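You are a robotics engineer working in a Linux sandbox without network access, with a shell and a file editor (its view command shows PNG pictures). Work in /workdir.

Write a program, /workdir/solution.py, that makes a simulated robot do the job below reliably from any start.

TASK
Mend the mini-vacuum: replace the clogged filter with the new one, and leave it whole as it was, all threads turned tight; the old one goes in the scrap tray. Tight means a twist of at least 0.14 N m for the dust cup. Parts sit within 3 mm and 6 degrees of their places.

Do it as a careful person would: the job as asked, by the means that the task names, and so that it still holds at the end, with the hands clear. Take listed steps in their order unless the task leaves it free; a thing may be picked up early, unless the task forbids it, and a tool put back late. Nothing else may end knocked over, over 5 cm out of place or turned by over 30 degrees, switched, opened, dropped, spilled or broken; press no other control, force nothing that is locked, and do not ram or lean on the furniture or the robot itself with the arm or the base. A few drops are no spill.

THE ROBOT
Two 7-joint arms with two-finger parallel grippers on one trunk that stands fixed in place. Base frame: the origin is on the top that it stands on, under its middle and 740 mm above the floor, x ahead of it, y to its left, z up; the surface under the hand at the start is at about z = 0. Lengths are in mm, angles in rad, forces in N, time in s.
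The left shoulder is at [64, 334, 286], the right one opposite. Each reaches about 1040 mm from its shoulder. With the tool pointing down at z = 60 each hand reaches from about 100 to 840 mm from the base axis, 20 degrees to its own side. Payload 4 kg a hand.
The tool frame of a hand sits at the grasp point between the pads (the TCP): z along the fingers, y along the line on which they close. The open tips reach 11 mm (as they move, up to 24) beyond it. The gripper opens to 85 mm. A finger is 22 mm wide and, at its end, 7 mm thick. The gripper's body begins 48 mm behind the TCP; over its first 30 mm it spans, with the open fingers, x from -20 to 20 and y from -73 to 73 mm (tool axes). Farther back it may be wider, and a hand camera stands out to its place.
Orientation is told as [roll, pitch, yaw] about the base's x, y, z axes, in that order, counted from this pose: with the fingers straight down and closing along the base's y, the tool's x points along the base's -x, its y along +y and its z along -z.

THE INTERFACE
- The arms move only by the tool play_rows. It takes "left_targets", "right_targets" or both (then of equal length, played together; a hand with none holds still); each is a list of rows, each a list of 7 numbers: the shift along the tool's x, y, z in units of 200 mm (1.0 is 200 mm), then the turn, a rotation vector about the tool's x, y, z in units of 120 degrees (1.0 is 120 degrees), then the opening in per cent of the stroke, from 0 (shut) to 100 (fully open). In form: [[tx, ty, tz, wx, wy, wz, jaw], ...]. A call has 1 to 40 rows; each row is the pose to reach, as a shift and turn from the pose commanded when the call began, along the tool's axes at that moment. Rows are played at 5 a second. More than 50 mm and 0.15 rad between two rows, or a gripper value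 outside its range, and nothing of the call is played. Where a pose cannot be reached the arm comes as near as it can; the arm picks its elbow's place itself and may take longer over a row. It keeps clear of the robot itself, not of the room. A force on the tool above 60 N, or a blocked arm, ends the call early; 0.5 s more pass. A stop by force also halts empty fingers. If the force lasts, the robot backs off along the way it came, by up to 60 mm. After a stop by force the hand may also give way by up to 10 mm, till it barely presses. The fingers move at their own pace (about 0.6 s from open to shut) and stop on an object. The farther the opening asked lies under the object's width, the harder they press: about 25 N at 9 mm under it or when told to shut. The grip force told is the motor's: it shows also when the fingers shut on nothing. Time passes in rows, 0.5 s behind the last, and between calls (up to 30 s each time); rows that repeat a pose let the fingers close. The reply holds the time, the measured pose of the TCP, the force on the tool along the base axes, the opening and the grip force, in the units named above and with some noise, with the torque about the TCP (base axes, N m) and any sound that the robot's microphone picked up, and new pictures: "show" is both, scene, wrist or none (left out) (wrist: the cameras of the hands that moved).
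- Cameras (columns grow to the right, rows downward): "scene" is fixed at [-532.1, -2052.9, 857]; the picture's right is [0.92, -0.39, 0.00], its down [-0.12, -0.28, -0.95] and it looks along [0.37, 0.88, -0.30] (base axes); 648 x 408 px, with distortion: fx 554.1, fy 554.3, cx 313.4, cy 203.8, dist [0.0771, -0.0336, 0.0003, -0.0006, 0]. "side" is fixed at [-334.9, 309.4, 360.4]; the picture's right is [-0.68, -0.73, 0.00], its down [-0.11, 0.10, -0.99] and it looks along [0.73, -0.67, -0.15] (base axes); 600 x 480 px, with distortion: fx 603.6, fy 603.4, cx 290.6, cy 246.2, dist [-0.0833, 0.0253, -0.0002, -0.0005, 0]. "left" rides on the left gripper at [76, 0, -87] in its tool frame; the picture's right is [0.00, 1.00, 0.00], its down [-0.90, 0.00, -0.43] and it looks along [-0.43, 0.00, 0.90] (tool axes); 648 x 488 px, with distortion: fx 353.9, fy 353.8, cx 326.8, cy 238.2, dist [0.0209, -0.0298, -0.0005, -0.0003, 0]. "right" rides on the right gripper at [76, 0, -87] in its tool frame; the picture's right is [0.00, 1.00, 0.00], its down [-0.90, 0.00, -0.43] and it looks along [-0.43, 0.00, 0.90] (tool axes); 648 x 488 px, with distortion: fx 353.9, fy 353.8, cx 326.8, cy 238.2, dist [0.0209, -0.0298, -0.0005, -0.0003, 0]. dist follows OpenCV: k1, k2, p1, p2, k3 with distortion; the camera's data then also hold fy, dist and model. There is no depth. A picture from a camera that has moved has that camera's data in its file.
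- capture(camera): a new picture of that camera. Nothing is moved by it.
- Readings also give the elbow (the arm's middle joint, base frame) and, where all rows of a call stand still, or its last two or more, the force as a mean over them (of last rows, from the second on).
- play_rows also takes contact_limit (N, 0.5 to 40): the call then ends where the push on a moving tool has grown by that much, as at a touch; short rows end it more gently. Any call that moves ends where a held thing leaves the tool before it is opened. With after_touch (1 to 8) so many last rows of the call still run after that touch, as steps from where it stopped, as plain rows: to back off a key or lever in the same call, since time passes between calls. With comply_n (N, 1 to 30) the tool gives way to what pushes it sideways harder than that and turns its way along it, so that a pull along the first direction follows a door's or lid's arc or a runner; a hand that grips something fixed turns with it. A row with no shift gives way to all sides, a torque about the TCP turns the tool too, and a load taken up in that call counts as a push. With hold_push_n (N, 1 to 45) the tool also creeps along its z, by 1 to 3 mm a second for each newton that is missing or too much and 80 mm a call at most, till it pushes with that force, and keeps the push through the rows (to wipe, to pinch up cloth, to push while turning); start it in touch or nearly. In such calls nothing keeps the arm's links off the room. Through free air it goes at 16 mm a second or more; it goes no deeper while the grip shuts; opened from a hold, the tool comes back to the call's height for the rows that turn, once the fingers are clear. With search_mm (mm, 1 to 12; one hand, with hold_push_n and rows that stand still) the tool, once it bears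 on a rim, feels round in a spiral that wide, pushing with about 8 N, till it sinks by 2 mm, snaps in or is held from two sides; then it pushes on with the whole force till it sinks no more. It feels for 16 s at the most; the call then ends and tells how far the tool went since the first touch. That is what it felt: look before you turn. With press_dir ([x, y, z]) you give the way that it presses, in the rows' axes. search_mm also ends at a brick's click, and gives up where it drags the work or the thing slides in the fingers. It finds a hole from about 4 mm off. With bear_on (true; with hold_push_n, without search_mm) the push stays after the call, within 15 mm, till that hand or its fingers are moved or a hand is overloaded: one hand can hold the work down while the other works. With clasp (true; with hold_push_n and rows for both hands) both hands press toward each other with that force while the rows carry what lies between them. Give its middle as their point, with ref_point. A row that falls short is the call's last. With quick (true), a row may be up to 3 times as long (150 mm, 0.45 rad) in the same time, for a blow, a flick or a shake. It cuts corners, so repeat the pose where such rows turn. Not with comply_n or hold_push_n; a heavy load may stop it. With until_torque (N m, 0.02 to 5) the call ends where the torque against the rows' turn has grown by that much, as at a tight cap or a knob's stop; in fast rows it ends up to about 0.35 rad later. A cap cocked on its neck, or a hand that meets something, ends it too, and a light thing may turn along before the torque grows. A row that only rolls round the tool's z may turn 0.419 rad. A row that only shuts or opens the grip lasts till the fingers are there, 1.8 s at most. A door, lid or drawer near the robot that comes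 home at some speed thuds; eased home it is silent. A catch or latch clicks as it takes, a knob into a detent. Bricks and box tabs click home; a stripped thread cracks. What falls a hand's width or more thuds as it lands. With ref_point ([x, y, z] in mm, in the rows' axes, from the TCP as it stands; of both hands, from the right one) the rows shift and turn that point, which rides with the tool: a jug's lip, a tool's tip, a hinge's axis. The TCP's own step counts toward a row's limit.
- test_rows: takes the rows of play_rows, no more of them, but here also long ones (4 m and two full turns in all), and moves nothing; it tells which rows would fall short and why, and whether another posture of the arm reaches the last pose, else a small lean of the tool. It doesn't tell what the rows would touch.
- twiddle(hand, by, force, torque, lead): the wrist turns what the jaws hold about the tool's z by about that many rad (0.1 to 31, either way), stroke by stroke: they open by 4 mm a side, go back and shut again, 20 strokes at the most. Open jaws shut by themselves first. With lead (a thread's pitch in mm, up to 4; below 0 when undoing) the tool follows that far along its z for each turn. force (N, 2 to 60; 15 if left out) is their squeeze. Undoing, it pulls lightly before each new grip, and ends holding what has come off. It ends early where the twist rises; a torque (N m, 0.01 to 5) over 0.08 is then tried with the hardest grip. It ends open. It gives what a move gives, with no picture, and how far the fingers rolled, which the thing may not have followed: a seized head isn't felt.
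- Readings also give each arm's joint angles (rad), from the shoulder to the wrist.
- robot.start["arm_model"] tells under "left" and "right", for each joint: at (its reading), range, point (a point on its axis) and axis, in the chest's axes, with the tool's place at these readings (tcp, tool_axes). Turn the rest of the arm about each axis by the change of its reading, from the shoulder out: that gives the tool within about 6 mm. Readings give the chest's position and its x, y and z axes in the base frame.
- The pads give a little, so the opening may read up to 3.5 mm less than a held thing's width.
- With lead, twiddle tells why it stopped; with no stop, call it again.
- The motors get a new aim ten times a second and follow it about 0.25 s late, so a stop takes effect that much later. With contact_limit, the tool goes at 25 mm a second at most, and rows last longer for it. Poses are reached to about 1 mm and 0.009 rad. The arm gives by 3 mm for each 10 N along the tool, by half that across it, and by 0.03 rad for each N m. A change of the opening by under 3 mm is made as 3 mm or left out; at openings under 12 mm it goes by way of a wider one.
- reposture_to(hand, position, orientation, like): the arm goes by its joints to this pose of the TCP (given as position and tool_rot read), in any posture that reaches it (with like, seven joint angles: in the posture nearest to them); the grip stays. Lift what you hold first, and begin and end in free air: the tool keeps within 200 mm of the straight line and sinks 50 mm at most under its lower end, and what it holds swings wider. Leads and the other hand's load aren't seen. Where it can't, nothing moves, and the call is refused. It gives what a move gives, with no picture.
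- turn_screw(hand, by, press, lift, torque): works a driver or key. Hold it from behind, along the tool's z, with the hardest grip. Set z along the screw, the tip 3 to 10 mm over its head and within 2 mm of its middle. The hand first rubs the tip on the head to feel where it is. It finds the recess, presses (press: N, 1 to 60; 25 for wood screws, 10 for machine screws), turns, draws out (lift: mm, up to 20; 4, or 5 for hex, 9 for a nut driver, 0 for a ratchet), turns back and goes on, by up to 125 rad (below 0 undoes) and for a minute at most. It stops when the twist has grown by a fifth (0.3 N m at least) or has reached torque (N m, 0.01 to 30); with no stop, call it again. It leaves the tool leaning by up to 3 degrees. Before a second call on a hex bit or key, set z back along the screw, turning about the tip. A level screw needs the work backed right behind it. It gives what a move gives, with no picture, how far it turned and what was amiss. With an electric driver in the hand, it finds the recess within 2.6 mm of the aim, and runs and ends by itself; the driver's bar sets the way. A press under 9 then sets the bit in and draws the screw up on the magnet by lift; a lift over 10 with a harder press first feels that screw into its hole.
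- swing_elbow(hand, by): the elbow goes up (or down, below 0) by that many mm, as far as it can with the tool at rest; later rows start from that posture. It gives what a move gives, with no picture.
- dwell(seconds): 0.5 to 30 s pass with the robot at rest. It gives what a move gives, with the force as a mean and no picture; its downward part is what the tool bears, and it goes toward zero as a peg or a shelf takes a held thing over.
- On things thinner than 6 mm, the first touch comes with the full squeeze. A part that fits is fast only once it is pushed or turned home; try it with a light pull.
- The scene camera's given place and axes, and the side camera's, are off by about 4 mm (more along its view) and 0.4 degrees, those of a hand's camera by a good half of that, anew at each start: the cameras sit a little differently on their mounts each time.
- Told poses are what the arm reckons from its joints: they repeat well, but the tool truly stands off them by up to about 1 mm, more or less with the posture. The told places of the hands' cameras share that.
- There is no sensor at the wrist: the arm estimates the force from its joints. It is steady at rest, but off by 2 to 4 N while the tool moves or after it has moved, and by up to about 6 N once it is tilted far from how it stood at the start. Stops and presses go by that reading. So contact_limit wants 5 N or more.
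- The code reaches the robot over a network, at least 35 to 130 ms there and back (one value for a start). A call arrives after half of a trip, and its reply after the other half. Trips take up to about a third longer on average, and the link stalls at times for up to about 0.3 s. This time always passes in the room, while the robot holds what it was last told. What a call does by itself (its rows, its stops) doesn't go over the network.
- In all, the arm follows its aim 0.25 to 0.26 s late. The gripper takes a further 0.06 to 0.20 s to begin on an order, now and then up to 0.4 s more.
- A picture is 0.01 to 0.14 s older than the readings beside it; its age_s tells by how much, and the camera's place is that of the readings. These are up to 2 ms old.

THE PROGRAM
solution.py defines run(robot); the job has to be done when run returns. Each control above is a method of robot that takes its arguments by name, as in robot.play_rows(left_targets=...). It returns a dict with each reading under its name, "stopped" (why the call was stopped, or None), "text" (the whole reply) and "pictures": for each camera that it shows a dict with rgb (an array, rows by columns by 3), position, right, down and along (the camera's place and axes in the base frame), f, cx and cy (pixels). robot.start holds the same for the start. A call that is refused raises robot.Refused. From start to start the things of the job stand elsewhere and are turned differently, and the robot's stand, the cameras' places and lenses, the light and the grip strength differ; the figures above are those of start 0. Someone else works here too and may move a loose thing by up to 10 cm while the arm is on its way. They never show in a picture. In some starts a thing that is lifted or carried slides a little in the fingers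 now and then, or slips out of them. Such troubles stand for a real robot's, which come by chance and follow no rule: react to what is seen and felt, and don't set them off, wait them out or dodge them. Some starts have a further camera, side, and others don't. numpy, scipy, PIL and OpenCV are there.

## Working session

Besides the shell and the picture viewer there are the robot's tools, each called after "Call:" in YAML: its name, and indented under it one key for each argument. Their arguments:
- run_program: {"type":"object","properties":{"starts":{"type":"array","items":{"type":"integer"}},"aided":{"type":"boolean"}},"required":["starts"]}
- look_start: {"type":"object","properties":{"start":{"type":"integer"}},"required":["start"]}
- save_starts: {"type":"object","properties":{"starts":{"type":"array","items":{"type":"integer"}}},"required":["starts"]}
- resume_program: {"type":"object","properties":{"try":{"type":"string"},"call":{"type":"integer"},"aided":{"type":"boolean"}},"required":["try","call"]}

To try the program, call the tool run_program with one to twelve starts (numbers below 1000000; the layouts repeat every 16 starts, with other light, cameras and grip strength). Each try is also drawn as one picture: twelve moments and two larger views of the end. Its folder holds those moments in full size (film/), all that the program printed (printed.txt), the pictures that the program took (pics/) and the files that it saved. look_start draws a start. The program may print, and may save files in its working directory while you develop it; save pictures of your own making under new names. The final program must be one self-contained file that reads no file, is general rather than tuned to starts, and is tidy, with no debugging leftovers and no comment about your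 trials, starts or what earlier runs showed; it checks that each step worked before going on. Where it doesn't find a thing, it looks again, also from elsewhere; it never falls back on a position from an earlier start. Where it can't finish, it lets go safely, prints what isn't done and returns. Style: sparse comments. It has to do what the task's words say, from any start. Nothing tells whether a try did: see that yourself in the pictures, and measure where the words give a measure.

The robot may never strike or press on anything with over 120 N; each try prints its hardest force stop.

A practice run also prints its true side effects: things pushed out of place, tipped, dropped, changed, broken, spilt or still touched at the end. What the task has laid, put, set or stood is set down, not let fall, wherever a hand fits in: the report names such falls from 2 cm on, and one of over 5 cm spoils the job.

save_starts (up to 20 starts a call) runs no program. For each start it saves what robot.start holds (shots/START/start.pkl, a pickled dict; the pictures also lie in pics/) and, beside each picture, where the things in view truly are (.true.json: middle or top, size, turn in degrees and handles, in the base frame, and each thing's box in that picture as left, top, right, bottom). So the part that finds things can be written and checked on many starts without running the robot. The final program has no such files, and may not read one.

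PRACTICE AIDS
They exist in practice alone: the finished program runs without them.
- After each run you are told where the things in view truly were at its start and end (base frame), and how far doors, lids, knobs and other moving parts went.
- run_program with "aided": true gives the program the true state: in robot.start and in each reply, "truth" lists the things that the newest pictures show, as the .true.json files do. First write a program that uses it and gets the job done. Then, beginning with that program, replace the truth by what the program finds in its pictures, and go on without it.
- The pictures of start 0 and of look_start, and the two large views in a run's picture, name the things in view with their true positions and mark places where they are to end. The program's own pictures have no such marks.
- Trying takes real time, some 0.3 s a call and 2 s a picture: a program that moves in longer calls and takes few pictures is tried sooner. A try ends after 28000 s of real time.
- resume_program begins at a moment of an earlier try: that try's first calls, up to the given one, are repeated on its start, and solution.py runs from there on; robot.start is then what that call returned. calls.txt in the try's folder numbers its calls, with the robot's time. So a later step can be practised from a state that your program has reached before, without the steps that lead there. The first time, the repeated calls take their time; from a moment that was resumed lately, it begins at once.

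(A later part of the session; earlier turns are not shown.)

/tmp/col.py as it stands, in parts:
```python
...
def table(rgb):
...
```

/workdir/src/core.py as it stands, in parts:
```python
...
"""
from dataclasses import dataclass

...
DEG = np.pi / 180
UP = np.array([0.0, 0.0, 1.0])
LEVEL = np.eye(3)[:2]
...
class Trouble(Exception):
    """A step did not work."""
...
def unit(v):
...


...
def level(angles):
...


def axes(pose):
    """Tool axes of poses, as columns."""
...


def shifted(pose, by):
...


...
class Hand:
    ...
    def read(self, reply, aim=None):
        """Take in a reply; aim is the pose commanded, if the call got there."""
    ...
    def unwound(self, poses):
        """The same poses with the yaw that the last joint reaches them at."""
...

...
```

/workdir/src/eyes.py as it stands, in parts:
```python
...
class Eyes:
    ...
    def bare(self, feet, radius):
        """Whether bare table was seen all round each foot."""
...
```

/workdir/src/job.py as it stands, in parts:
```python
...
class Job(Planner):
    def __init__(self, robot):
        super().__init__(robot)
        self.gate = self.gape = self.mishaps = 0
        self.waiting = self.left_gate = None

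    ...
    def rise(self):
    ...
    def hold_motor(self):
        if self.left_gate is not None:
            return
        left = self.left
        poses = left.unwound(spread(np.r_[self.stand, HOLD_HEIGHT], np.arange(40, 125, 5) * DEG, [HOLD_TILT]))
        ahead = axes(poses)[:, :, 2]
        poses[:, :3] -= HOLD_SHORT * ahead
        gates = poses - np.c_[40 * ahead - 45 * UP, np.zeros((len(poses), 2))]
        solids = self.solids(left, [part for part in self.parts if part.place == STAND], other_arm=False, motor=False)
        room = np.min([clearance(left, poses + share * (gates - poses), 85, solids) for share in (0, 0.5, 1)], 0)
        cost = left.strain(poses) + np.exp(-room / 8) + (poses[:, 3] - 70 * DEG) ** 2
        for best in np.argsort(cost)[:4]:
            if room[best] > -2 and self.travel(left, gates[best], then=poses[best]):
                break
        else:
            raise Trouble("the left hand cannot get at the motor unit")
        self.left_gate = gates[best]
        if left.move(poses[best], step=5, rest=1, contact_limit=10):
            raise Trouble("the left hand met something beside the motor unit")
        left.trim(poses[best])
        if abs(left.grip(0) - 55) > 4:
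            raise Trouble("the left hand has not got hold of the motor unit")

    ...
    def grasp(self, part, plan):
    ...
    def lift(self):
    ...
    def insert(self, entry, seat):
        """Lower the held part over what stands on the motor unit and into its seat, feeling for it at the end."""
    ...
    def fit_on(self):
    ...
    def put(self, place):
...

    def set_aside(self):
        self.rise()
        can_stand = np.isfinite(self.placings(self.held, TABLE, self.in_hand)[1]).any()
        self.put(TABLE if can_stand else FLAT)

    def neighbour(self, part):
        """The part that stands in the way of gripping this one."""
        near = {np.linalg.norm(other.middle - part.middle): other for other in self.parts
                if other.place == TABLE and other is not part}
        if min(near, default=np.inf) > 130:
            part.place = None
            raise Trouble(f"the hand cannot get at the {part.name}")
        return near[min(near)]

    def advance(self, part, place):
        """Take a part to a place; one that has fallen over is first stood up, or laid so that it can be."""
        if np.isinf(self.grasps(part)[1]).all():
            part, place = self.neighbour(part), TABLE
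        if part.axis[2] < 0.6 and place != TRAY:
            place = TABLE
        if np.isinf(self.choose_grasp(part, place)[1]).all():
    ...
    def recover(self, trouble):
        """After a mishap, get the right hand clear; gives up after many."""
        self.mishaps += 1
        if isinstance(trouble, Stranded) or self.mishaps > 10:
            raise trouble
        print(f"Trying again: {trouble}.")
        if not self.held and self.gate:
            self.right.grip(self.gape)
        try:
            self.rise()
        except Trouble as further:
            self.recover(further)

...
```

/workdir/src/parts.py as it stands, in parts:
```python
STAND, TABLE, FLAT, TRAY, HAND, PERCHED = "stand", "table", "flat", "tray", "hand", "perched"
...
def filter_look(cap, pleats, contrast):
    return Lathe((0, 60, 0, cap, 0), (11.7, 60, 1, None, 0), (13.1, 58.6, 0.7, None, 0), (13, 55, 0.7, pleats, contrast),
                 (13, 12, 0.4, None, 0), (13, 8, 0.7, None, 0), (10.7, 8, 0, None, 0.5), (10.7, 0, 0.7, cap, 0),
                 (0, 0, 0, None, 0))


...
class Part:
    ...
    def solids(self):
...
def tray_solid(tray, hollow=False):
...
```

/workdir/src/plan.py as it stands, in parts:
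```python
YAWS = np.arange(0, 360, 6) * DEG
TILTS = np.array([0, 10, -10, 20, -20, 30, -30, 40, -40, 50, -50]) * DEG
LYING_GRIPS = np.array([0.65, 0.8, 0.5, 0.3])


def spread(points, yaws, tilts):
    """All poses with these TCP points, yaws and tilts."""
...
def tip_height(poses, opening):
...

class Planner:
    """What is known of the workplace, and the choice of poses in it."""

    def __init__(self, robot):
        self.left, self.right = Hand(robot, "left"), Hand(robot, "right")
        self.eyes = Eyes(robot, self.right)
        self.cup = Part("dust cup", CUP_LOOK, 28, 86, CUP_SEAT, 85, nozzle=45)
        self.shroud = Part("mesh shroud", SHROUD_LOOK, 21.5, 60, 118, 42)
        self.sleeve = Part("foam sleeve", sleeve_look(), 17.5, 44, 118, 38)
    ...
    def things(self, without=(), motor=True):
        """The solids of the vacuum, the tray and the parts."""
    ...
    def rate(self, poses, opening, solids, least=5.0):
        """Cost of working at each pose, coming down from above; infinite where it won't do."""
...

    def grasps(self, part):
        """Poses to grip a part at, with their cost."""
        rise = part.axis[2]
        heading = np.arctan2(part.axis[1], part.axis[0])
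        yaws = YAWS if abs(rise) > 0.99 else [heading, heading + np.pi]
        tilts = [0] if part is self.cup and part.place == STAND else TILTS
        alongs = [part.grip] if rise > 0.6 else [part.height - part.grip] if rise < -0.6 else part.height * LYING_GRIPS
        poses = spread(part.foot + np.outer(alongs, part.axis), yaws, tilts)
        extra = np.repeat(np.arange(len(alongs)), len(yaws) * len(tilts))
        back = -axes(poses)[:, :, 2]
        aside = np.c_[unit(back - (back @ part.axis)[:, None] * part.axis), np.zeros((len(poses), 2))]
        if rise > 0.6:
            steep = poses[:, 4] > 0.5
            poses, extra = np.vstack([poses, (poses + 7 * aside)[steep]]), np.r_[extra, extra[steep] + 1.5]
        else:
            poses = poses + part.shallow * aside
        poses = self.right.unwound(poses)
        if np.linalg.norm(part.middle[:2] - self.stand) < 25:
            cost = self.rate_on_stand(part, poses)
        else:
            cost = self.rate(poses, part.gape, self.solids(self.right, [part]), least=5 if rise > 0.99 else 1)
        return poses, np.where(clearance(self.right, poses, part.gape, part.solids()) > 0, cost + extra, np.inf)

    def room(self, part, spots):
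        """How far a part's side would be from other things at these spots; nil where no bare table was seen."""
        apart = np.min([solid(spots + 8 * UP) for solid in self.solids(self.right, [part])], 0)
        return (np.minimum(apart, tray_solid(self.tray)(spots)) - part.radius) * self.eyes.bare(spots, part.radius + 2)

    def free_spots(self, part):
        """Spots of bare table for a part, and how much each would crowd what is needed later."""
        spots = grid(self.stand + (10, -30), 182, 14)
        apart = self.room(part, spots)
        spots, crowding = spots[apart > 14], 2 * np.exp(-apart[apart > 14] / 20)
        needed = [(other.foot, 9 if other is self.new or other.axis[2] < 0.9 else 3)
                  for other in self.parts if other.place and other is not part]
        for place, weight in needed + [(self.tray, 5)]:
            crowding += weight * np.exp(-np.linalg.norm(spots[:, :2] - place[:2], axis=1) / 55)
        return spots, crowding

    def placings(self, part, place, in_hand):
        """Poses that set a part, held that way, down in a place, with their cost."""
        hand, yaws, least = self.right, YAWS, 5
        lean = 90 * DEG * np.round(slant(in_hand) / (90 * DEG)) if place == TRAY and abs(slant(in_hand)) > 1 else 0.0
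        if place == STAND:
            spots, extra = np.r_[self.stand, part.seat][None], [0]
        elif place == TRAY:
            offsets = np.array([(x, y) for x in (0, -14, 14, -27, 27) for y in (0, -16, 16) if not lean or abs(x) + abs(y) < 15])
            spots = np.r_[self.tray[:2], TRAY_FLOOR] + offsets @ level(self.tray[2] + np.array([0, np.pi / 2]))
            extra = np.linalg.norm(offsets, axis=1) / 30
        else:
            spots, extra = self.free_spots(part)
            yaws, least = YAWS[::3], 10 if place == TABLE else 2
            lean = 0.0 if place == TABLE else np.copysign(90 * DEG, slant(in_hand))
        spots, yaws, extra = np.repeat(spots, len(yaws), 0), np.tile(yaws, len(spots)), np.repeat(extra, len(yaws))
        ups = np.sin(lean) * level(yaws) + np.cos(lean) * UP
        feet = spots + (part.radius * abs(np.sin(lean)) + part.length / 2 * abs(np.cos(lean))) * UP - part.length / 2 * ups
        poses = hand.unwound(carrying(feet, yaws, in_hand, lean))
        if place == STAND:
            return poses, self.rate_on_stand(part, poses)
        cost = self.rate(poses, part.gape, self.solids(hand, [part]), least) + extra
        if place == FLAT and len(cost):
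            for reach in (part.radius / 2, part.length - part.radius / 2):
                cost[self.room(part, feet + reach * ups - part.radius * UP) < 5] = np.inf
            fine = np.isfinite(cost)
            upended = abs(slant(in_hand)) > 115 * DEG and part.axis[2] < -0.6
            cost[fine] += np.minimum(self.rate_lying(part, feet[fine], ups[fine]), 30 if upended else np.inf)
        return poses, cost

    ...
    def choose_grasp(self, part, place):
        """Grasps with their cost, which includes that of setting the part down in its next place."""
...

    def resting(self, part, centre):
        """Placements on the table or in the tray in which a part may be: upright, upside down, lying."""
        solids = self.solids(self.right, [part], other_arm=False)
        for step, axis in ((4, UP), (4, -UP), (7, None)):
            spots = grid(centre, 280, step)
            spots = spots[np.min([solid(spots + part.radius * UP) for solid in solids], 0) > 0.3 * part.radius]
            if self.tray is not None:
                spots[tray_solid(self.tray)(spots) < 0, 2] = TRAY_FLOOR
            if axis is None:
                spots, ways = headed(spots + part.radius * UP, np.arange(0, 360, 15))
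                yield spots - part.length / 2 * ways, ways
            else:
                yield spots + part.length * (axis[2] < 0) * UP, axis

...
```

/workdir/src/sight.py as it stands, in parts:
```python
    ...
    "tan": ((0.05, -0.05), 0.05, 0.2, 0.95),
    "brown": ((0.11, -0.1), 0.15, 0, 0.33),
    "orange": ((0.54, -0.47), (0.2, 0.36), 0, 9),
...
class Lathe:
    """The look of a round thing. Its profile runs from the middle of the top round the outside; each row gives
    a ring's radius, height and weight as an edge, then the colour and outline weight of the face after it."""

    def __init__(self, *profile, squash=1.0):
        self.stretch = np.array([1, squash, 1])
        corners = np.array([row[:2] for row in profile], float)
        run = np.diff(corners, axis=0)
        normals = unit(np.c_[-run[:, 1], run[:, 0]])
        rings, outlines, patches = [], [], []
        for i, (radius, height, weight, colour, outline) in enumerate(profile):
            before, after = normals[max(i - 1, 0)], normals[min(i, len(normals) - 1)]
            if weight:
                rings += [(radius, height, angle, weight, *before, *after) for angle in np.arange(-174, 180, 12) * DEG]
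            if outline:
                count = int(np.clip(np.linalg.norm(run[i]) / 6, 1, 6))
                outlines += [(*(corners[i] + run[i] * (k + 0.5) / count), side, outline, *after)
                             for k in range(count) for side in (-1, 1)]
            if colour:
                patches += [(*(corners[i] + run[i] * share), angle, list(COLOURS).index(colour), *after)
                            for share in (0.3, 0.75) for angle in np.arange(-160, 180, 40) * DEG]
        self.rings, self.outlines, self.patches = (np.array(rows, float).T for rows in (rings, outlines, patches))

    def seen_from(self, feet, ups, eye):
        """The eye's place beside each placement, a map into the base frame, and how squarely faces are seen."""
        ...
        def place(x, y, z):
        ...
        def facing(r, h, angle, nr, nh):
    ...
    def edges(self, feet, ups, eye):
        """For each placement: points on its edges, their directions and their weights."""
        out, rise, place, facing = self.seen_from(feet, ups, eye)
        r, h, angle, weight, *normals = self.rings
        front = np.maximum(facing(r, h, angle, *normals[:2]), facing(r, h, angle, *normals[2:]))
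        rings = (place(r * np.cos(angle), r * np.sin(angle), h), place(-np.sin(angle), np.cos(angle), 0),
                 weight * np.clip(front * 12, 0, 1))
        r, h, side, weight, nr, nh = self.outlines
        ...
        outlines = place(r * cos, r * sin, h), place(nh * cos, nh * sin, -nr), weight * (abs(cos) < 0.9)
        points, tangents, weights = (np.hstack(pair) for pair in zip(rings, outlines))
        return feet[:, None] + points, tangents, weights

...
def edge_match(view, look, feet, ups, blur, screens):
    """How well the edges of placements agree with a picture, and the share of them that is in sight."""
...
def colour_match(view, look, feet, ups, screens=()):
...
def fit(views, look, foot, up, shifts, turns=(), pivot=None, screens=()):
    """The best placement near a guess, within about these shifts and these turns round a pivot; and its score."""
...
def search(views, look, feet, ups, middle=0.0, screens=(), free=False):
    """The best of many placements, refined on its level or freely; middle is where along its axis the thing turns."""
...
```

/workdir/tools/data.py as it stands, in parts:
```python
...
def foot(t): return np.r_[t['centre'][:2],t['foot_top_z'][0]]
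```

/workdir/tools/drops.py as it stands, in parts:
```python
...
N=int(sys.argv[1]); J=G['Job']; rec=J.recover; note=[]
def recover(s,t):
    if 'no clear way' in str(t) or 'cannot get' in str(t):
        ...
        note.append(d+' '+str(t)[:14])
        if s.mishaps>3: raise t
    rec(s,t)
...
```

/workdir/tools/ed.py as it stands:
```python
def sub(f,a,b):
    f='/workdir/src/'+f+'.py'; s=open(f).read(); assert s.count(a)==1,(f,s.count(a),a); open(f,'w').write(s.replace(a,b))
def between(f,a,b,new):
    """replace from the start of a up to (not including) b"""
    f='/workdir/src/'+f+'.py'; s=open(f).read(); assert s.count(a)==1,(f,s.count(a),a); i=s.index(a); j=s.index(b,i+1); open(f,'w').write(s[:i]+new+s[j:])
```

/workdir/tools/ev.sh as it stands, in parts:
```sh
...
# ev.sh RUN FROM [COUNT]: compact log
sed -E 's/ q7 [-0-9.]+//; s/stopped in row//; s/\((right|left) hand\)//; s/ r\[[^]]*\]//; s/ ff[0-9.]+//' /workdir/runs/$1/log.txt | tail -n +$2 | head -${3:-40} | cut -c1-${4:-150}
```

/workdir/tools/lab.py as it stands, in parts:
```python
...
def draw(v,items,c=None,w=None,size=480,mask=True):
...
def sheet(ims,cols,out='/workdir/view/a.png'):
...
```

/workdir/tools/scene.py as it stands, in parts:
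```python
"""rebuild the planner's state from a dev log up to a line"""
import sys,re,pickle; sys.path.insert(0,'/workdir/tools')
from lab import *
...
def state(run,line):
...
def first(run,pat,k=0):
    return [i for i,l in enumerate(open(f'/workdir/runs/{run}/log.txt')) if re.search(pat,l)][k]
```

```bash
cd /workdir; sed -n 250,276p runs/039_start227/log.txt | sed -E 's/ q7 [-0-9.]+//' | cut -c1-190; echo; for f in runs/03[89]_start*/log.txt; do grep -A7 -E "^   held foam" $f | grep -A6 -B1 "seat" | grep -E "round_out" | sed -E 's/.*p\[[^ ]+ [^ ]+ ([0-9.]+)\].*F\[[^ ]+ [^ ]+ ([-0-9.]+)\] o([0-9.]+) ff([0-9.]+).*/z\1,F\2,o\3/' | tr '\n' ' ' | cut -c1-200; echo ${f:5:12}; done | head -30
```

```text
216 PIC#55 put<advance foam sleeve [57, -202, 22] y57 t0
   locate foam sleeve 1.07 table at[56.1 -201.7 0.0] err[-0.9 0.3 0.0] t0
218 t420 R  travel<go_above p[56.3 -201.7 123.0] r[0.01 -0.70 -0.42] F[-1.3 -1.0 -0.8] o53.3 ff0.0
219 PIC#56 approach<grasp 
   locate foam sleeve 1.06 table at[56.3 -201.9 0.0] err[-0.7 0.1 0.0] t0
220 t423 R  approach<grasp p[56.8 -201.8 79.5] r[-0.00 -0.70 -0.41] F[-0.5 -1.5 1.0] o53.3 ff0.0
221 PIC#57 approach<grasp 
   locate foam sleeve 0.91 table at[55.3 -201.2 0.0] err[-1.7 0.8 0.0] t0
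222 t425 R  approach<grasp p[55.9 -201.4 37.3] r[-0.00 -0.70 -0.41] F[0.1 -1.8 2.1] o53.3 ff0.0
223 t427 R  grip<grasp p[55.7 -201.4 37.6] r[0.00 -0.70 -0.41] F[0.8 -2.0 2.8] o19.5 ff36.6
224 t428 R  comes_free<lift p[55.4 -201.5 52.9] r[0.00 -0.70 -0.41] F[0.0 -2.7 0.5] o19.5 ff36.8
225 t430 R  rise<lift p[55.7 -201.2 123.2] r[0.00 -0.70 -0.41] F[-0.9 -1.9 1.6] o19.5 ff36.6
226 PIC#58 watch_held<lift foam sleeve [56, -201, 108] y53 t0
   held foam sleeve 0.75 0.89 in[25.7 0.4 26.3] slant44.9 hand at[53.4 -199.8 86.6] ax[0.08 -0.03 1.00] err[-0.9 0.5 0.5] t0
228 t439 R  travel<go_above p[242.7 -189.5 293.7] r[0.00 -0.78 -2.52] F[2.0 1.7 1.5] o19.5 ff37.2
229 t440 R  travel<go_above p[242.3 -189.9 239.9] r[0.00 -0.78 -2.52] F[0.4 1.0 0.6] o19.5 ff36.8
230 PIC#59 watch_held<fit_on foam sleeve [241, -191, 225] y-68 t5
   held foam sleeve 0.94 0.94 in[25.8 0.4 26.1] slant45.1 hand at[242.5 -190.3 203.2] err[1.4 0.6 0.2] t5
   locate new filter 0.98 stand at[229.3 -199.2 110.0] err[-0.7 -0.2 0.0] t0
   seat 0.98 229.3 -199.2 0.0 0.0
231 t443 R  round_out<slip_over p[229.1 -198.0 214.8] r[0.00 -0.78 -2.52] F[0.4 3.0 1.0] o19.5 ff36.7
232 t445 R  round_out<slip_over p[229.3 -197.9 208.5] r[0.00 -0.79 -2.52] F[0.4 1.9 2.2] o19.5 ff36.3 stopped in row 7 (right hand): TOUCH
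233 t446 R  round_out<slip_over p[229.3 -197.9 208.5] r[0.00 -0.79 -2.52] F[0.4 1.7 1.5] o32.5 ff0.0 heard: thud
234 t448 R  round_out<slip_over p[229.5 -197.6 206.8] r[0.00 -0.79 -2.52] F[0.4 1.6 1.2] o32.5 ff0.1
235 t449 R  grip<round_out p[229.6 -197.6 206.8] r[0.00 -0.79 -2.52] F[0.4 1.6 1.1] o0.0 ff34.7
   insert None None off None
Trying again: the foam sleeve slipped out of the fingers.

z217.1,F0.8,o20.0 z208.0,F2.3,o20.0 z208.0,F0.7,o33.2 z204.9,F0.2,o32.8 z204.9,F0.3,o35.1 
038_start200
z217.6,F-0.1,o20.5 z208.5,F-0.2,o20.5 z208.4,F-0.3,o32.4 z205.5,F1.5,o32.4 z205.6,F-0.3,o35.6 
038_start201
z216.5,F-0.5,o19.9 z207.9,F0.6,o19.9 z207.9,F0.1,o32.4 z206.1,F1.9,o32.4 z205.9,F0.3,o35.5 
038_start202
z217.2,F-0.4,o20.0 z208.5,F1.1,o20.0 z208.5,F-0.3,o32.8 z206.1,F0.5,o32.8 z206.1,F0.6,o34.0 
038_start203
z216.9,F-1.4,o20.0 z217.0,F-1.4,o20.0 z208.8,F1.5,o20.0 z207.6,F-0.8,o32.4 z205.2,F-0.3,o32.8 z213.2,F-0.2,o20.0 z204.3,F1.4,o20.0 z203.2,F-0.5,o32.4 z201.0,F-0.2,o32.4 z200.9,F0.1,o34.0 z219.5,F0.8,o
038_start204
z217.5,F0.3,o20.4 z209.0,F1.9,o20.4 z208.1,F0.2,o33.3 z205.7,F0.4,o33.3 z205.8,F0.0,o33.9 
038_start205
z214.3,F1.0,o19.8 z208.2,F2.0,o19.8 z208.1,F1.4,o32.6 z205.7,F1.5,o33.3 z205.7,F1.2,o34.6 
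038_start206
z217.2,F0.7,o20.4 z208.0,F2.0,o20.4 z208.0,F1.8,o33.3 z205.9,F1.0,o32.7 z206.0,F1.2,o34.5 
038_start207
z218.7,F-2.0,o20.4 z219.9,F-2.4,o20.4 z210.1,F0.0,o20.4 z210.1,F0.2,o32.6 z208.7,F2.7,o33.3 
038_start209
z218.5,F-0.8,o20.1 z209.2,F-0.9,o20.1 z209.2,F-0.9,o32.4 z207.1,F1.4,o32.7 z207.0,F-0.6,o34.5 
038_start211
z216.9,F-1.1,o19.5 z207.6,F1.2,o19.5 z207.6,F-0.7,o33.3 z205.1,F-1.5,o33.3 z205.0,F-1.5,o34.5 
038_start212
z216.5,F-0.5,o19.4 z208.6,F1.4,o19.4 z207.5,F-0.9,o32.7 z204.8,F-1.9,o32.7 z204.8,F-1.8,o33.8 
038_start214
039_start220
z217.0,F-0.5,o20.3 z218.1,F-1.4,o20.3 z208.5,F0.2,o20.3 z208.6,F-0.3,o32.9 z206.5,F1.3,o33.2 
039_start221
z216.8,F-0.4,o20.4 z208.8,F2.7,o20.4 z207.4,F-0.6,o32.8 z204.9,F1.0,o32.8 z204.8,F0.1,o35.2 
039_start222
z215.2,F0.3,o20.0 z207.7,F2.9,o20.0 z207.6,F2.3,o32.7 z205.5,F1.4,o32.7 z205.5,F1.4,o34.0 
```

```bash
cd /workdir; cp -r src view/src_v2a; cat > /tmp/e.py <<'E'
import sys; sys.path.insert(0,'/workdir/tools')
from ed import *
sub('sight','''then the colour and outline weight of the face after it."""

    def __init__(self, *profile, squash=1.0):''','''then the colour and outline weight of the face after it.
    The face of the row with the index pleated has lines running along it."""

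    def __init__(self, *profile, squash=1.0, pleated=None):''')
sub('sight','rings, outlines, patches = [], [], []','rings, outlines, pleats, patches = [], [], [], []')
sub('sight','''            if colour:
''','''            if i == pleated:
                pleats += [(*(corners[i] + run[i] * share), angle, *after)
                           for share in np.linspace(0.15, 0.85, 5) for angle in (-0.6, 0, 0.6)]
            if colour:
''')
sub('sight','''(rings, outlines, patches))
''','''(rings, outlines, patches))
        self.pleats = np.reshape(pleats, (-1, 5)).T
''')
sub('sight','''        points, tangents, weights = (np.hstack(pair) for pair in zip(rings, outlines))
''','''        r, h, angle, nr, nh = self.pleats
        pleats = (place(r * np.cos(angle), r * np.sin(angle), h), place(0, 0, nr),
                  np.clip(facing(r, h, angle, nr, nh) * 4 - 2.4, 0, 1))
        points, tangents, weights = (np.hstack(each) for each in zip(rings, outlines, pleats))
''')
sub('parts','''(10.7, 0, 0.7, cap, 0),
                 (0, 0, 0, None, 0))''','''(10.7, 0, 0.7, cap, 0),
                 (0, 0, 0, None, 0), pleated=3)''')
sub('sight','"brown": ((0.11, -0.1), 0.15, 0, 0.33)','"brown": ((0.11, -0.1), 0.15, 0, 0.4)')
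E
python3 /tmp/e.py; python3 /tmp/a.py >/dev/null; cat > /tmp/a.py <<'E'
import sys; sys.path.insert(0,'/workdir/tools')
from scene import *
for run,name,pat in (('039_start230','new','find new filter False'),('039_start220','old','find clogged filter False'),('039_start224','old','find clogged filter True'),('039_start229','new','find new filter True table at.223'),):
    J,S,V,pic=state(run,first(run,pat)+1); p=getattr(J,name); p.place=None; vs=[V(i) for i in range(pic-3,pic+1)]
    t=[t for k in range(pic-3,pic+1) for t in S[k]['truth'] if t['name']==p.name][-1]
    scr=J.things([p]); t0=time.time()
    for feet,ups in J.resting(p,J.stand):
        f,a,sc=search(vs,p.look,feet,ups,p.length/2,scr); print('  ',round(sc,2),f is not None and (f+a*30,a))
    f2,a2,s2=fit(vs,p.look,f+a*60,-a,5*LEVEL,[.15*UP],f+a*30,scr); print('   flipped',round(s2,2),f2+30*a2,a2)
    print(run,t['centre'],t['yaw'],round(time.time()-t0))
E
python3 /tmp/a.py 2>&1 | head -40
```

```text
   0.29 (array([ 346.65, -330.08,   34.  ]), array([0., 0., 1.]))
   0.28 (array([ 347.54, -329.69,   34.  ]), array([ 0.,  0., -1.]))
   0.34 (array([ 122.61, -467.05,   13.  ]), array([-0.74, -0.67,  0.  ]))
   flipped 0.31 [ 121.33 -468.57   13.  ] [0.73 0.68 0.  ]
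039_start230 [339.0, -328.0, 17.0] 99.0 14
   0.2 (array([ 321.26, -270.4 ,   30.  ]), array([0., 0., 1.]))
   0.2 (array([ 310.47, -258.51,   30.  ]), array([ 0.,  0., -1.]))
   0.4 (array([ 294.03, -259.58,   13.  ]), array([-0.99,  0.11,  0.  ]))
   flipped 0.31 [ 294.2  -259.49   13.  ] [ 0.99 -0.12  0.  ]
039_start220 [294.0, -261.0, 13.0] 82.0 11
   0.25 (array([ 317.76, -240.51,   30.  ]), array([0., 0., 1.]))
   0.25 (array([ 325.6 , -245.21,   30.  ]), array([ 0.,  0., -1.]))
   0.54 (array([ 326.74, -240.3 ,   13.  ]), array([0.38, 0.92, 0.  ]))
   flipped 0.47 [ 329.42 -233.76   13.  ] [-0.37 -0.93  0.  ]
039_start224 [327.0, -240.0, 13.0] 159.0 12
   0.27 (array([ 198.9, -206.3,   30. ]), array([0., 0., 1.]))
   0.28 (array([ 202.59, -206.63,   30.  ]), array([ 0.,  0., -1.]))
   0.51 (array([ 193.68, -213.96,   13.  ]), array([-0.98, -0.2 ,  0.  ]))
   flipped 0.42 [ 186.73 -215.16   13.  ] [0.98 0.22 0.  ]
039_start229 [193.0, -215.0, 14.0] -79.0 13
```

```bash
cd /workdir; cat > /tmp/a.py <<'E'
import sys; sys.path.insert(0,'/workdir/tools')
from scene import *
ims=[]
for run,name,pat,c,h in (('039_start230','new','find new filter False',[339,-328,17.],9),('039_start224','old','find clogged filter True',[327,-240,13.],69),('039_start229','new','find new filter True table at.223',[193,-215,13.],191)):
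    J,S,V,pic=state(run,first(run,pat)+1); p=getattr(J,name); p.place=None; vs=[V(i) for i in range(pic-3,pic+1)]; scr=J.things([p]); c=np.array(c); R=[]
    for k in (0,180):
        a=level(np.array((h+k)*DEG)); f,a,sc=fit(vs,p.look,c-30*a,a,4*LEVEL,[.15*UP],c,scr); R.append((sc,f,a))
        print(run,round(sc,2),f+30*a,a,[(round(edge_match(v,p.look,f[None],a[None],0,scr)[0][0],2),round(colour_match(v,p.look,f[None],a[None],scr)[0],2)) for v in vs])
    sc,f,a=max(R,key=lambda x:x[0])
    ims+=[draw(v,[(p.look,f,a)],c,36,300) for v in vs]
sheet(ims,4)
E
python3 /tmp/a.py 2>&1 | sed 's/np.float..//g' | head -40
```

```text
039_start230 0.31 [ 340.12 -327.89   17.  ] [0.99 0.15 0.  ] [((0.28), (0.43)), ((0.26), (0.48)), ((0.19), (0.52)), ((0.22), (0.39))]
039_start230 0.26 [ 339.58 -327.72   17.  ] [-0.99 -0.12  0.  ] [((0.17), (0.42)), ((0.21), (0.48)), ((0.14), (0.59)), ((0.13), (0.38))]
039_start224 0.54 [ 326.86 -240.36   13.  ] [0.37 0.93 0.  ] [((0.34), (0.92)), ((0.29), (0.83)), ((0.37), (0.71)), ((0.2), (0.88))]
039_start224 0.47 [ 329.33 -233.74   13.  ] [-0.37 -0.93  0.  ] [((0.27), (0.94)), ((0.28), (0.8)), ((0.33), (0.6)), ((0.18), (0.88))]
039_start229 0.51 [ 193.68 -214.02   13.  ] [-0.98 -0.19  0.  ] [((0.27), (0.93)), ((0.23), (0.51)), ((0.23), (0.93)), ((0.29), (0.93))]
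039_start229 0.39 [ 193.76 -213.72   13.  ] [0.98 0.2  0.  ] [((0.17), (0.93)), ((0.19), (0.55)), ((0.16), (0.93)), ((0.17), (0.93))]
```

View /workdir/view/a.png

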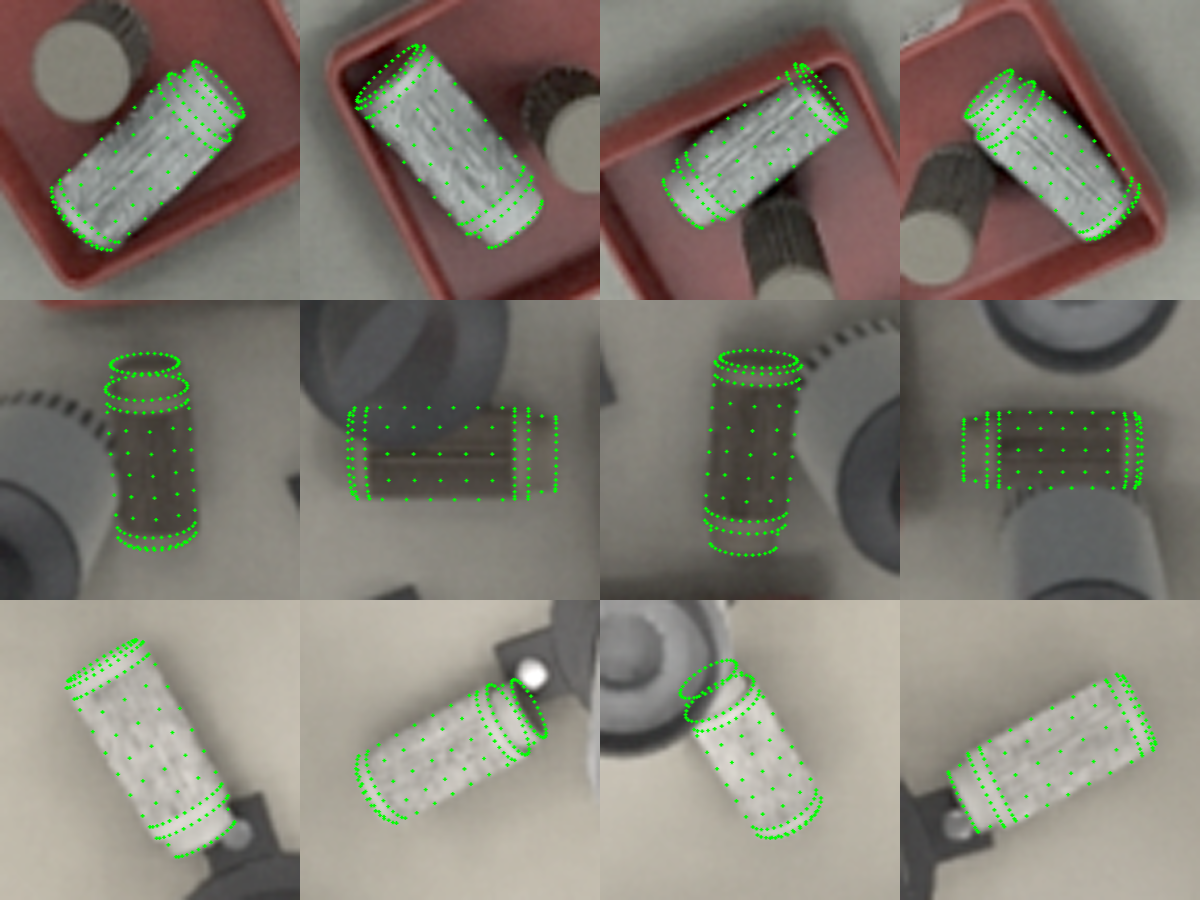

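```bash
cd /workdir; cp view/src_v2a/sight.py view/src_v2a/parts.py src/; cat > /tmp/e.py <<'E'
import sys; sys.path.insert(0,'/workdir/tools')
from ed import *
sub('sight','"brown": ((0.11, -0.1), 0.15, 0, 0.33)','"brown": ((0.11, -0.1), 0.15, 0, 0.4)')
sub('core','from dataclasses import dataclass','from dataclasses import dataclass, replace')
sub('plan','LYING_GRIPS = np.array([0.65, 0.8, 0.5, 0.3])\n','LYING_GRIPS = np.array([0.65, 0.8, 0.5, 0.3])\nSHOVE = 60.0\n')
sub('plan','''    def grasps(self, part):
        """Poses to grip a part at, with their cost."""''','''    def grasps(self, part, without=None):
        """Poses to grip a part at, with their cost."""''')
sub('plan','cost = self.rate(poses, part.gape, self.solids(self.right, [part]), least=5 if rise > 0.99 else 1)',
 'cost = self.rate(poses, part.gape, self.solids(self.right, [part, without]), least=5 if rise > 0.99 else 1)')
sub('plan','''    def resting(self, part, centre):''','''    def blocker(self, part):
        """The part, if there is one, that has to be taken away before this one can be gripped."""
        for other in self.parts:
            if other.place == TABLE and not possible(self.grasps(part)) and possible(self.grasps(part, other)):
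                if possible(self.grasps(other)):
                    return other
        return None

    def shoves(self, part):
        """Poses from which the shut fingers can push a part to where it can be gripped, with their cost."""
        hand, poses, cost = self.right, np.zeros((0, 5)), np.zeros(0)
        spine = (part.foot + np.outer([0.2, 0.5, 0.8], part.length * part.axis)) * [1, 1, 0]
        for way in level(np.arctan2(part.axis[1], part.axis[0]) + np.arange(0, 360, 45) * DEG):
            room = [self.room(part, spine + far * way).min() for far in np.linspace(0, SHOVE, 5)]
            if min(room) < min(room[0], 0) - 3 or room[-1] <= 0:
                continue
            along, aside = abs(way @ part.axis), np.linalg.norm(np.cross(way, part.axis))
            starts = spread(spine[1] - (along * part.length / 2 + aside * part.radius + 14) * way, YAWS[::2], TILTS)
            starts[:, :3] -= 18 * axes(starts)[:, :, 2]
            starts[:, 2] += 4 - tip_height(starts, 0)
            starts = hand.unwound(starts)
            later = self.grasps(replace(part, foot=part.foot + SHOVE * way), part)[1].min() + 6 * along * aside
            pushing = self.rate(shifted(starts, SHOVE * way), 0, self.solids(hand, [part]), least=0)
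            poses = np.vstack([poses, starts])
            cost = np.r_[cost, self.rate(starts, 0, self.solids(hand), least=0) + pushing + min(later, 30)]
        return poses, cost

    def resting(self, part, centre):''')
sub('plan','''class Planner:''','''def possible(plan):
    return np.isfinite(plan[1]).any()


class Planner:''')
E
python3 /tmp/e.py; cat > /tmp/a.py <<'E'
import sys; sys.path.insert(0,'/workdir/tools')
from scene import *
for s in (220,225,226,227,229):
    run=f'039_start{s}'; n=first(run,'cannot get at'); J,S,V,pic=state(run,n)
    name=re.search(r'get at the (\w+ \w+)',open(f'/workdir/runs/{run}/log.txt').read())[1]
    p=[p for p in J.parts if p.name==name][0]; t=time.time()
    b=J.blocker(p); P,C=J.shoves(p); k=np.isfinite(C)
    print(s,name,'blocker',b and b.name,len(C),k.sum(),round(time.time()-t,1))
    if k.any():
        q=P[C.argmin()]; print('    ',q,round(C.min(),1),unit((p.middle-q[:3]-18*axes(q)[:,2])*[1,1,0]),'axis',p.axis)
    spine = (p.foot + np.outer([0.2, 0.5, 0.8], p.length * p.axis)) * [1, 1, 0]
    for way in level(np.arctan2(p.axis[1], p.axis[0]) + np.arange(0, 360, 45) * DEG):
        print('        ',way[:2],np.round([J.room(p, spine + far * way).min() for far in np.linspace(0, SHOVE, 5)]),round(J.grasps(replace(p, foot=p.foot + SHOVE * way), p)[1].min(),1))
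E
python3 /tmp/a.py 2>&1 | head -60
```

```text
220 clogged filter blocker None 0 0 0.2
         [-0.99  0.12] [ 0. -0. -0. -0. -0.] inf
         [-0.79 -0.62] [ 0. -0. -0.  0. -0.] inf
         [-0.12 -0.99] [ 0. -0. -0. -0. -0.] 4.1
         [ 0.62 -0.79] [ 0. -0. -0. -0. -0.] inf
         [ 0.99 -0.12] [0. 0. 0. 0. 0.] inf
         [0.79 0.62] [ 0. -3. -0. -0. -0.] inf
         [0.12 0.99] [ 0. -3. -1. -0. -0.] inf
         [-0.62  0.79] [ 0. -2. -0. -3. -5.] inf
225 foam sleeve blocker None 1320 14 0.3
     [104.51 -86.12  30.31   4.19   0.35] 10.1 [-0.47 -0.88  0.  ] axis [-0.88  0.47  0.  ]
         [-0.88  0.47] [56. 49.  0.  0.  0.] inf
         [-0.96 -0.29] [56. 59. 57. 57. 58.] inf
         [-0.47 -0.88] [56. 67. 79. 88. 77.] 4.2
         [ 0.29 -0.96] [56. 63. 76. 84. 70.] 6.7
         [ 0.88 -0.47] [56. 54. 61. 59. 45.] 8.9
         [0.96 0.29] [56. 49. 39.  0.  0.] inf
         [0.47 0.88] [56.  0.  0.  0.  0.] 2.2
         [-0.29  0.96] [56.  0.  0.  0.  0.] 6.6
226 dust cup blocker None 330 5 0.2
     [ 288.17 -278.4    30.28    2.93    0.52] 37.8 [-0.98  0.18  0.  ] axis [-0.98  0.18  0.  ]
         [-0.98  0.18] [-0. -0. -0. -0.  2.] inf
         [-0.82 -0.57] [ -0.   0.   0.  -3. -18.] 4.2
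         [-0.18 -0.98] [ -0.   0.  -1. -10.  -0.] 6.4
         [ 0.57 -0.82] [-0.  0.  0. -0. -0.] inf
         [ 0.98 -0.18] [-0. -0. -0. -0. -0.] 6.4
         [0.82 0.57] [-0. -2. -0. -0. -0.] 6.0
         [0.18 0.98] [-0. -1. -0. -0. -0.] inf
         [-0.57  0.82] [-0. -0. -9. -1. -0.] inf
227 foam sleeve blocker None 660 0 0.2
         [-0.84 -0.55] [-3.  5. 13.  8. -6.] inf
         [-0.2  -0.98] [-3. 10. 22. 18.  9.] inf
         [ 0.55 -0.84] [-3.  0.  3.  9. 15.] inf
         [ 0.98 -0.2 ] [-3. -0. -0. -1. -0.] inf
         [0.84 0.55] [-3. -0. -0. -0. -0.] inf
         [0.2  0.98] [ -3. -11. -10.  -0.  -0.] inf
         [-0.55  0.84] [-3. -7. -0. -1.  7.] inf
         [-0.98  0.2 ] [-3. -6.  4. 18. 31.] inf
229 new filter blocker None 1650 0 0.4
         [-0.98 -0.2 ] [-10.   5.  19.  34.  45.] inf
         [-0.55 -0.83] [-10.  -2.  10.  23.  34.] inf
         [ 0.2  -0.98] [-10.  -0.  15.  23.  31.] inf
         [ 0.83 -0.55] [-10.  -3.  -0.  -0.  -0.] inf
         [0.98 0.2 ] [-10.  -7.  -4.  -0.  -0.] inf
         [0.55 0.83] [-10.  -1.  -0.  -3.  -0.] inf
         [-0.2   0.98] [-10.  -0.  -4.   7.  20.] 5.7
         [-0.83  0.55] [-10.   2.  15.  27.  40.] inf
```

```bash
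cd /workdir; cat > /tmp/e.py <<'E'
import sys; sys.path.insert(0,'/workdir/tools')
from ed import *
sub('plan','SHOVE = 60.0\n','')
between('plan','    def room(self, part, spots):','    def free_spots','''    def room(self, part, spots):
        """How far a part's side would be from other things at these spots of the table."""
        apart = np.min([solid(spots + 8 * UP) for solid in self.solids(self.right, [part])], 0)
        return np.minimum(apart, tray_solid(self.tray)(spots)) - part.radius

    def bare_room(self, part, spots):
        return self.room(part, spots) * self.eyes.bare(spots, part.radius + 2)

''')
sub('plan','apart = self.room(part, spots)','apart = self.bare_room(part, spots)')
sub('plan','cost[self.room(part, feet','cost[self.bare_room(part, feet')
sub('plan','yaws = YAWS if abs(rise) > 0.99 else [heading, heading + np.pi]','''skews = np.array([0, 0, 18, 18, -18, -18] if abs(rise) < 0.2 else [0, 0]) * DEG
        yaws = YAWS if abs(rise) > 0.99 else heading + skews + np.pi * np.arange(len(skews))''')
sub('plan','''            poses = poses + part.shallow * aside
''','''            poses, extra = poses + part.shallow * aside, extra + 8 * abs(axes(poses)[:, :, 1] @ part.axis)
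''')
between('plan','    def shoves(self, part):','    def resting(','''    def shoves(self, part):
        """Poses from which the shut fingers can push a part to where it can be gripped, their cost and the pushes."""
        hand, found = self.right, [(np.zeros((0, 5)), np.zeros(0), np.zeros((0, 3)))]
        spine = (part.foot + np.outer([0.2, 0.5, 0.8], part.length * part.axis)) * [1, 1, 0]
        for way in level(np.arctan2(part.axis[1], part.axis[0]) + np.arange(0, 360, 45) * DEG):
            along, aside = abs(way @ part.axis), np.linalg.norm(np.cross(way, part.axis))
            starts = spread(spine[1] - (along * part.length / 2 + aside * part.radius + 14) * way, YAWS[::2], TILTS)
            starts[:, :3] -= 18 * axes(starts)[:, :, 2]
            starts[:, 2] += 4 - tip_height(starts, 0)
            starts = hand.unwound(starts)
            cost = self.rate(starts, 0, self.solids(hand), least=0) + 12 * along * aside
            for far in range(20, 121, 20):
                if self.room(part, spine + far * way).min() < min(self.room(part, spine).min(), 0) - 4:
                    break
                cost = np.maximum(cost, self.rate(shifted(starts, far * way), 0, self.solids(hand, [part]), least=0))
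                later = self.grasps(replace(part, foot=part.foot + far * way), part)[1].min()
                found.append((starts, cost + later + far / 100, np.tile((far + 6) * way, (len(starts), 1))))
        return [np.concatenate(each) for each in zip(*found)]

''')
E
python3 /tmp/e.py; cat > /tmp/a.py <<'E'
import sys; sys.path.insert(0,'/workdir/tools')
from scene import *
for s in (220,225,226,227,229):
    run=f'039_start{s}'; n=first(run,'cannot get at'); J,S,V,pic=state(run,n)
    name=re.search(r'get at the (\w+ \w+)',open(f'/workdir/runs/{run}/log.txt').read())[1]
    p=[p for p in J.parts if p.name==name][0]; t=time.time()
    b=J.blocker(p); P,C,W=J.shoves(p); k=np.isfinite(C)
    print(s,name,'grasp',possible(J.grasps(p)),'blocker',b and b.name,len(C),k.sum(),round(time.time()-t,1))
    if k.any():
        q=P[C.argmin()]; print('    ',q,round(C.min(),1),W[C.argmin()],'axis',p.axis)
E
python3 /tmp/a.py 2>&1 | head -60
```

```text
220 clogged filter grasp False blocker None 4290 0 0.9
225 foam sleeve grasp True blocker None 13530 105 1.2
     [103.34 -85.6   30.31   4.4    0.35] 7.8 [-49.94 -93.5    0.  ] axis [-0.88  0.47  0.  ]
226 dust cup grasp False blocker None 4950 0 0.4
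227 foam sleeve grasp False blocker None 6270 0 0.6
229 new filter grasp False blocker None 11550 0 1.0
```

```bash
cd /workdir; cat > /tmp/a.py <<'E'
import sys; sys.path.insert(0,'/workdir/tools')
from scene import *
for s in (220,226,227,229):
    run=f'039_start{s}'; n=first(run,'cannot get at'); J,S,V,pic=state(run,n)
    name=re.search(r'get at the (\w+ \w+)',open(f'/workdir/runs/{run}/log.txt').read())[1]
    part=[p for p in J.parts if p.name==name][0]; hand=J.right; self=J
    print(s,name,'mid',part.middle,'stand',J.stand,[(p.name[:4],p.foot[:2].round()) for p in J.parts if p.place==TABLE and p is not part],J.tray)
    spine = (part.foot + np.outer([0.2, 0.5, 0.8], part.length * part.axis)) * [1, 1, 0]
    for way in level(np.arctan2(part.axis[1], part.axis[0]) + np.arange(0, 360, 45) * DEG):
        along, aside = abs(way @ part.axis), np.linalg.norm(np.cross(way, part.axis))
        starts = spread(spine[1] - (along * part.length / 2 + aside * part.radius + 14) * way, YAWS[::2], TILTS)
        starts[:, :3] -= 18 * axes(starts)[:, :, 2]
        starts[:, 2] += 4 - tip_height(starts, 0)
        starts = hand.unwound(starts)
        cost = self.rate(starts, 0, self.solids(hand), least=0); o=[np.isfinite(cost).sum()]
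        for far in range(20, 121, 20):
            if self.room(part, spine + far * way).min() < min(self.room(part, spine).min(), 0) - 4: break
            cost = np.maximum(cost, self.rate(shifted(starts, far * way), 0, self.solids(hand, [part]), least=0))
            o.append((int(np.isfinite(cost).sum()),int(possible(self.grasps(replace(part, foot=part.foot + far * way), part)))))
        if len(o)>1: print('    ',way[:2],*o)
E
python3 /tmp/a.py 2>&1 | head -60
```

```text
220 clogged filter mid [ 293.12 -258.89   13.  ] stand [ 330.  -200.1] [('dust', array([ 453., -328.])), ('mesh', array([ 452., -118.])), ('foam', array([158., -48.])), ('new ', array([ 188., -359.]))] [ 299.   -335.     -1.71]
     [-0.99  0.12] 1 (0, 0) (0, 1) (0, 1) (0, 1) (0, 1) (0, 1)
     [ 0.99 -0.12] 3 (0, 0) (0, 0) (0, 0) (0, 1) (0, 1) (0, 1)
     [-0.62  0.79] 5 (0, 0)
226 dust cup mid [ 201.18 -262.17   28.  ] stand [ 230.1 -200.2] [] [ 225.   -371.     -1.55]
     [-0.98  0.18] 18 (14, 0) (7, 0) (4, 0) (1, 0) (1, 0) (0, 0)
     [-0.82 -0.57] 0 (0, 0)
     [-0.18 -0.98] 0 (0, 0)
     [ 0.57 -0.82] 0 (0, 0)
     [ 0.98 -0.18] 2 (0, 0) (0, 0) (0, 1) (0, 1) (0, 1) (0, 1)
227 foam sleeve mid [ 161.49 -234.55   17.5 ] stand [ 230.2 -200. ] [('dust', array([ 114., -116.])), ('mesh', array([ 352., -117.]))] [ 279.   -344.     -1.03]
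     [-0.84 -0.55] 0 (0, 0) (0, 0) (0, 0)
     [-0.2  -0.98] 0 (0, 0) (0, 0) (0, 0) (0, 0) (0, 0) (0, 0)
     [ 0.55 -0.84] 0 (0, 0) (0, 0) (0, 0) (0, 0)
     [-0.98  0.2 ] 0 (0, 0) (0, 0) (0, 0) (0, 0) (0, 0) (0, 1)
229 new filter mid [ 193.71 -214.2    13.  ] stand [ 280.3 -199.3] [('dust', array([ 417., -242.])), ('mesh', array([ 403., -117.])), ('foam', array([123., -47.]))] [ 377.   -364.     -1.52]
     [-0.98 -0.2 ] 0 (0, 0) (0, 0) (0, 0) (0, 0) (0, 1) (0, 1)
     [-0.55 -0.83] 0 (0, 0) (0, 0) (0, 1) (0, 1) (0, 1)
     [ 0.2  -0.98] 7 (3, 0) (1, 0) (0, 1) (0, 1) (0, 1) (0, 1)
     [ 0.83 -0.55] 18 (11, 0) (5, 0) (0, 0) (0, 0) (0, 0) (0, 0)
     [-0.2   0.98] 4 (0, 0) (0, 1) (0, 1) (0, 1) (0, 1) (0, 0)
     [-0.83  0.55] 5 (1, 0) (0, 1) (0, 1) (0, 1) (0, 1) (0, 1)
```

```bash
cd /workdir; cat > /tmp/e.py <<'E'
import sys; sys.path.insert(0,'/workdir/tools')
from ed import *
sub('core','from dataclasses import dataclass, replace','from dataclasses import dataclass')
between('plan','    def shoves(self, part):','    def resting(','')
between('plan','    def room(self, part, spots):','    def free_spots','''    def room(self, part, spots):
        """How far a part's side would be from other things at these spots; nil where no bare table was seen."""
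        apart = np.min([solid(spots + 8 * UP) for solid in self.solids(self.right, [part])], 0)
        return (np.minimum(apart, tray_solid(self.tray)(spots)) - part.radius) * self.eyes.bare(spots, part.radius + 2)

''')
sub('plan','apart = self.bare_room(part, spots)','apart = self.room(part, spots)')
sub('plan','cost[self.bare_room(part, feet','cost[self.room(part, feet')
between('plan','    def blocker(self, part):','    def resting(','''    def blocker(self, part):
        """The part that has to be taken away before this one can be gripped."""
        for other in self.parts:
            if other.place == TABLE and possible(self.grasps(part, other)) and possible(self.grasps(other)):
                return other
        part.place = None
        raise Trouble(f"the hand cannot get at the {part.name}")

''')
between('job','    def set_aside(self):','    def recover(','''    def set_aside(self):
        self.rise()
        self.put(TABLE if possible(self.placings(self.held, TABLE, self.in_hand)) else FLAT)

    def advance(self, part, place):
        """Take a part to a place; one that has fallen over is first stood up, or laid so that it can be."""
        if not possible(self.grasps(part)):
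            part, place = self.blocker(part), TABLE
        if part.axis[2] < 0.6 and place != TRAY:
            place = TABLE
        if not possible(self.choose_grasp(part, place)):
            place = TABLE if part.axis[2] > 0.6 else FLAT
        self.grasp(part, lambda: self.choose_grasp(part, place))
        self.lift()
        if place == STAND:
            self.fit_on()
        else:
            self.put(place)

''')
sub('job','''        self.mishaps += 1
        if isinstance(trouble, Stranded) or self.mishaps > 10:''','''        self.mishaps.append(str(trouble))
        if isinstance(trouble, Stranded) or len(self.mishaps) > 12 or self.mishaps.count(str(trouble)) > 4:''')
sub('job','''        self.gate = self.gape = self.mishaps = 0
''','''        self.gate = self.gape = 0
        self.mishaps = []
''')
E
python3 /tmp/e.py; sed -i 's/s.mishaps>3/len(s.mishaps)>3/' tools/drops.py; grep -n "thud" -B8 runs/026_start13/log.txt | cut -c1-150 | head -24
```

```text
523-   seat 0.47 0.5 0.3 0.0
524-434 t769 R  insert<put p[283.5 -250.0 244.6] r[0.01 -0.36 -2.83] F[-0.7 -0.7 0.7] o42.0 ff42.6 q7 0.1
525-435 t770 R  insert<put p[283.5 -250.2 225.4] r[0.01 -0.36 -2.83] F[0.1 -0.5 2.1] o42.0 ff42.6 q7 0.1
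526-436 t772 R  trim<insert p[283.6 -250.1 225.6] r[0.01 -0.36 -2.83] F[0.0 -0.5 2.1] o42.0 ff42.6 q7 0.1
527-437 t774 R  insert<put p[283.6 -250.4 203.7] r[0.00 -0.35 -2.83] F[0.3 -0.5 1.5] o42.0 ff42.6 q7 0.1 stopped in row 10 (right hand): TOUCH
528-438 t791 R  insert<put p[281.5 -251.9 202.7] r[-0.01 -0.35 -2.81] F[2.7 1.1 7.4] o42.0 ff42.2 q7 0.1 the right tool went since the first touch: [-
529-   insert mesh shroud False off -1.6 -0.5 43.5
530-439 t793 R  rise<set_aside p[279.4 -252.9 241.3] r[0.00 -0.36 -2.80] F[-0.1 -0.6 -1.1] o42.0 ff42.5 q7 0.1
531:441 t796 R  travel<go_above p[134.5 -157.1 268.1] r[-0.01 -0.36 -1.83] F[0.9 -2.2 -0.1] o0.0 ff34.3 q7 0.1 heard: thud stopped in row 9 (right han
```

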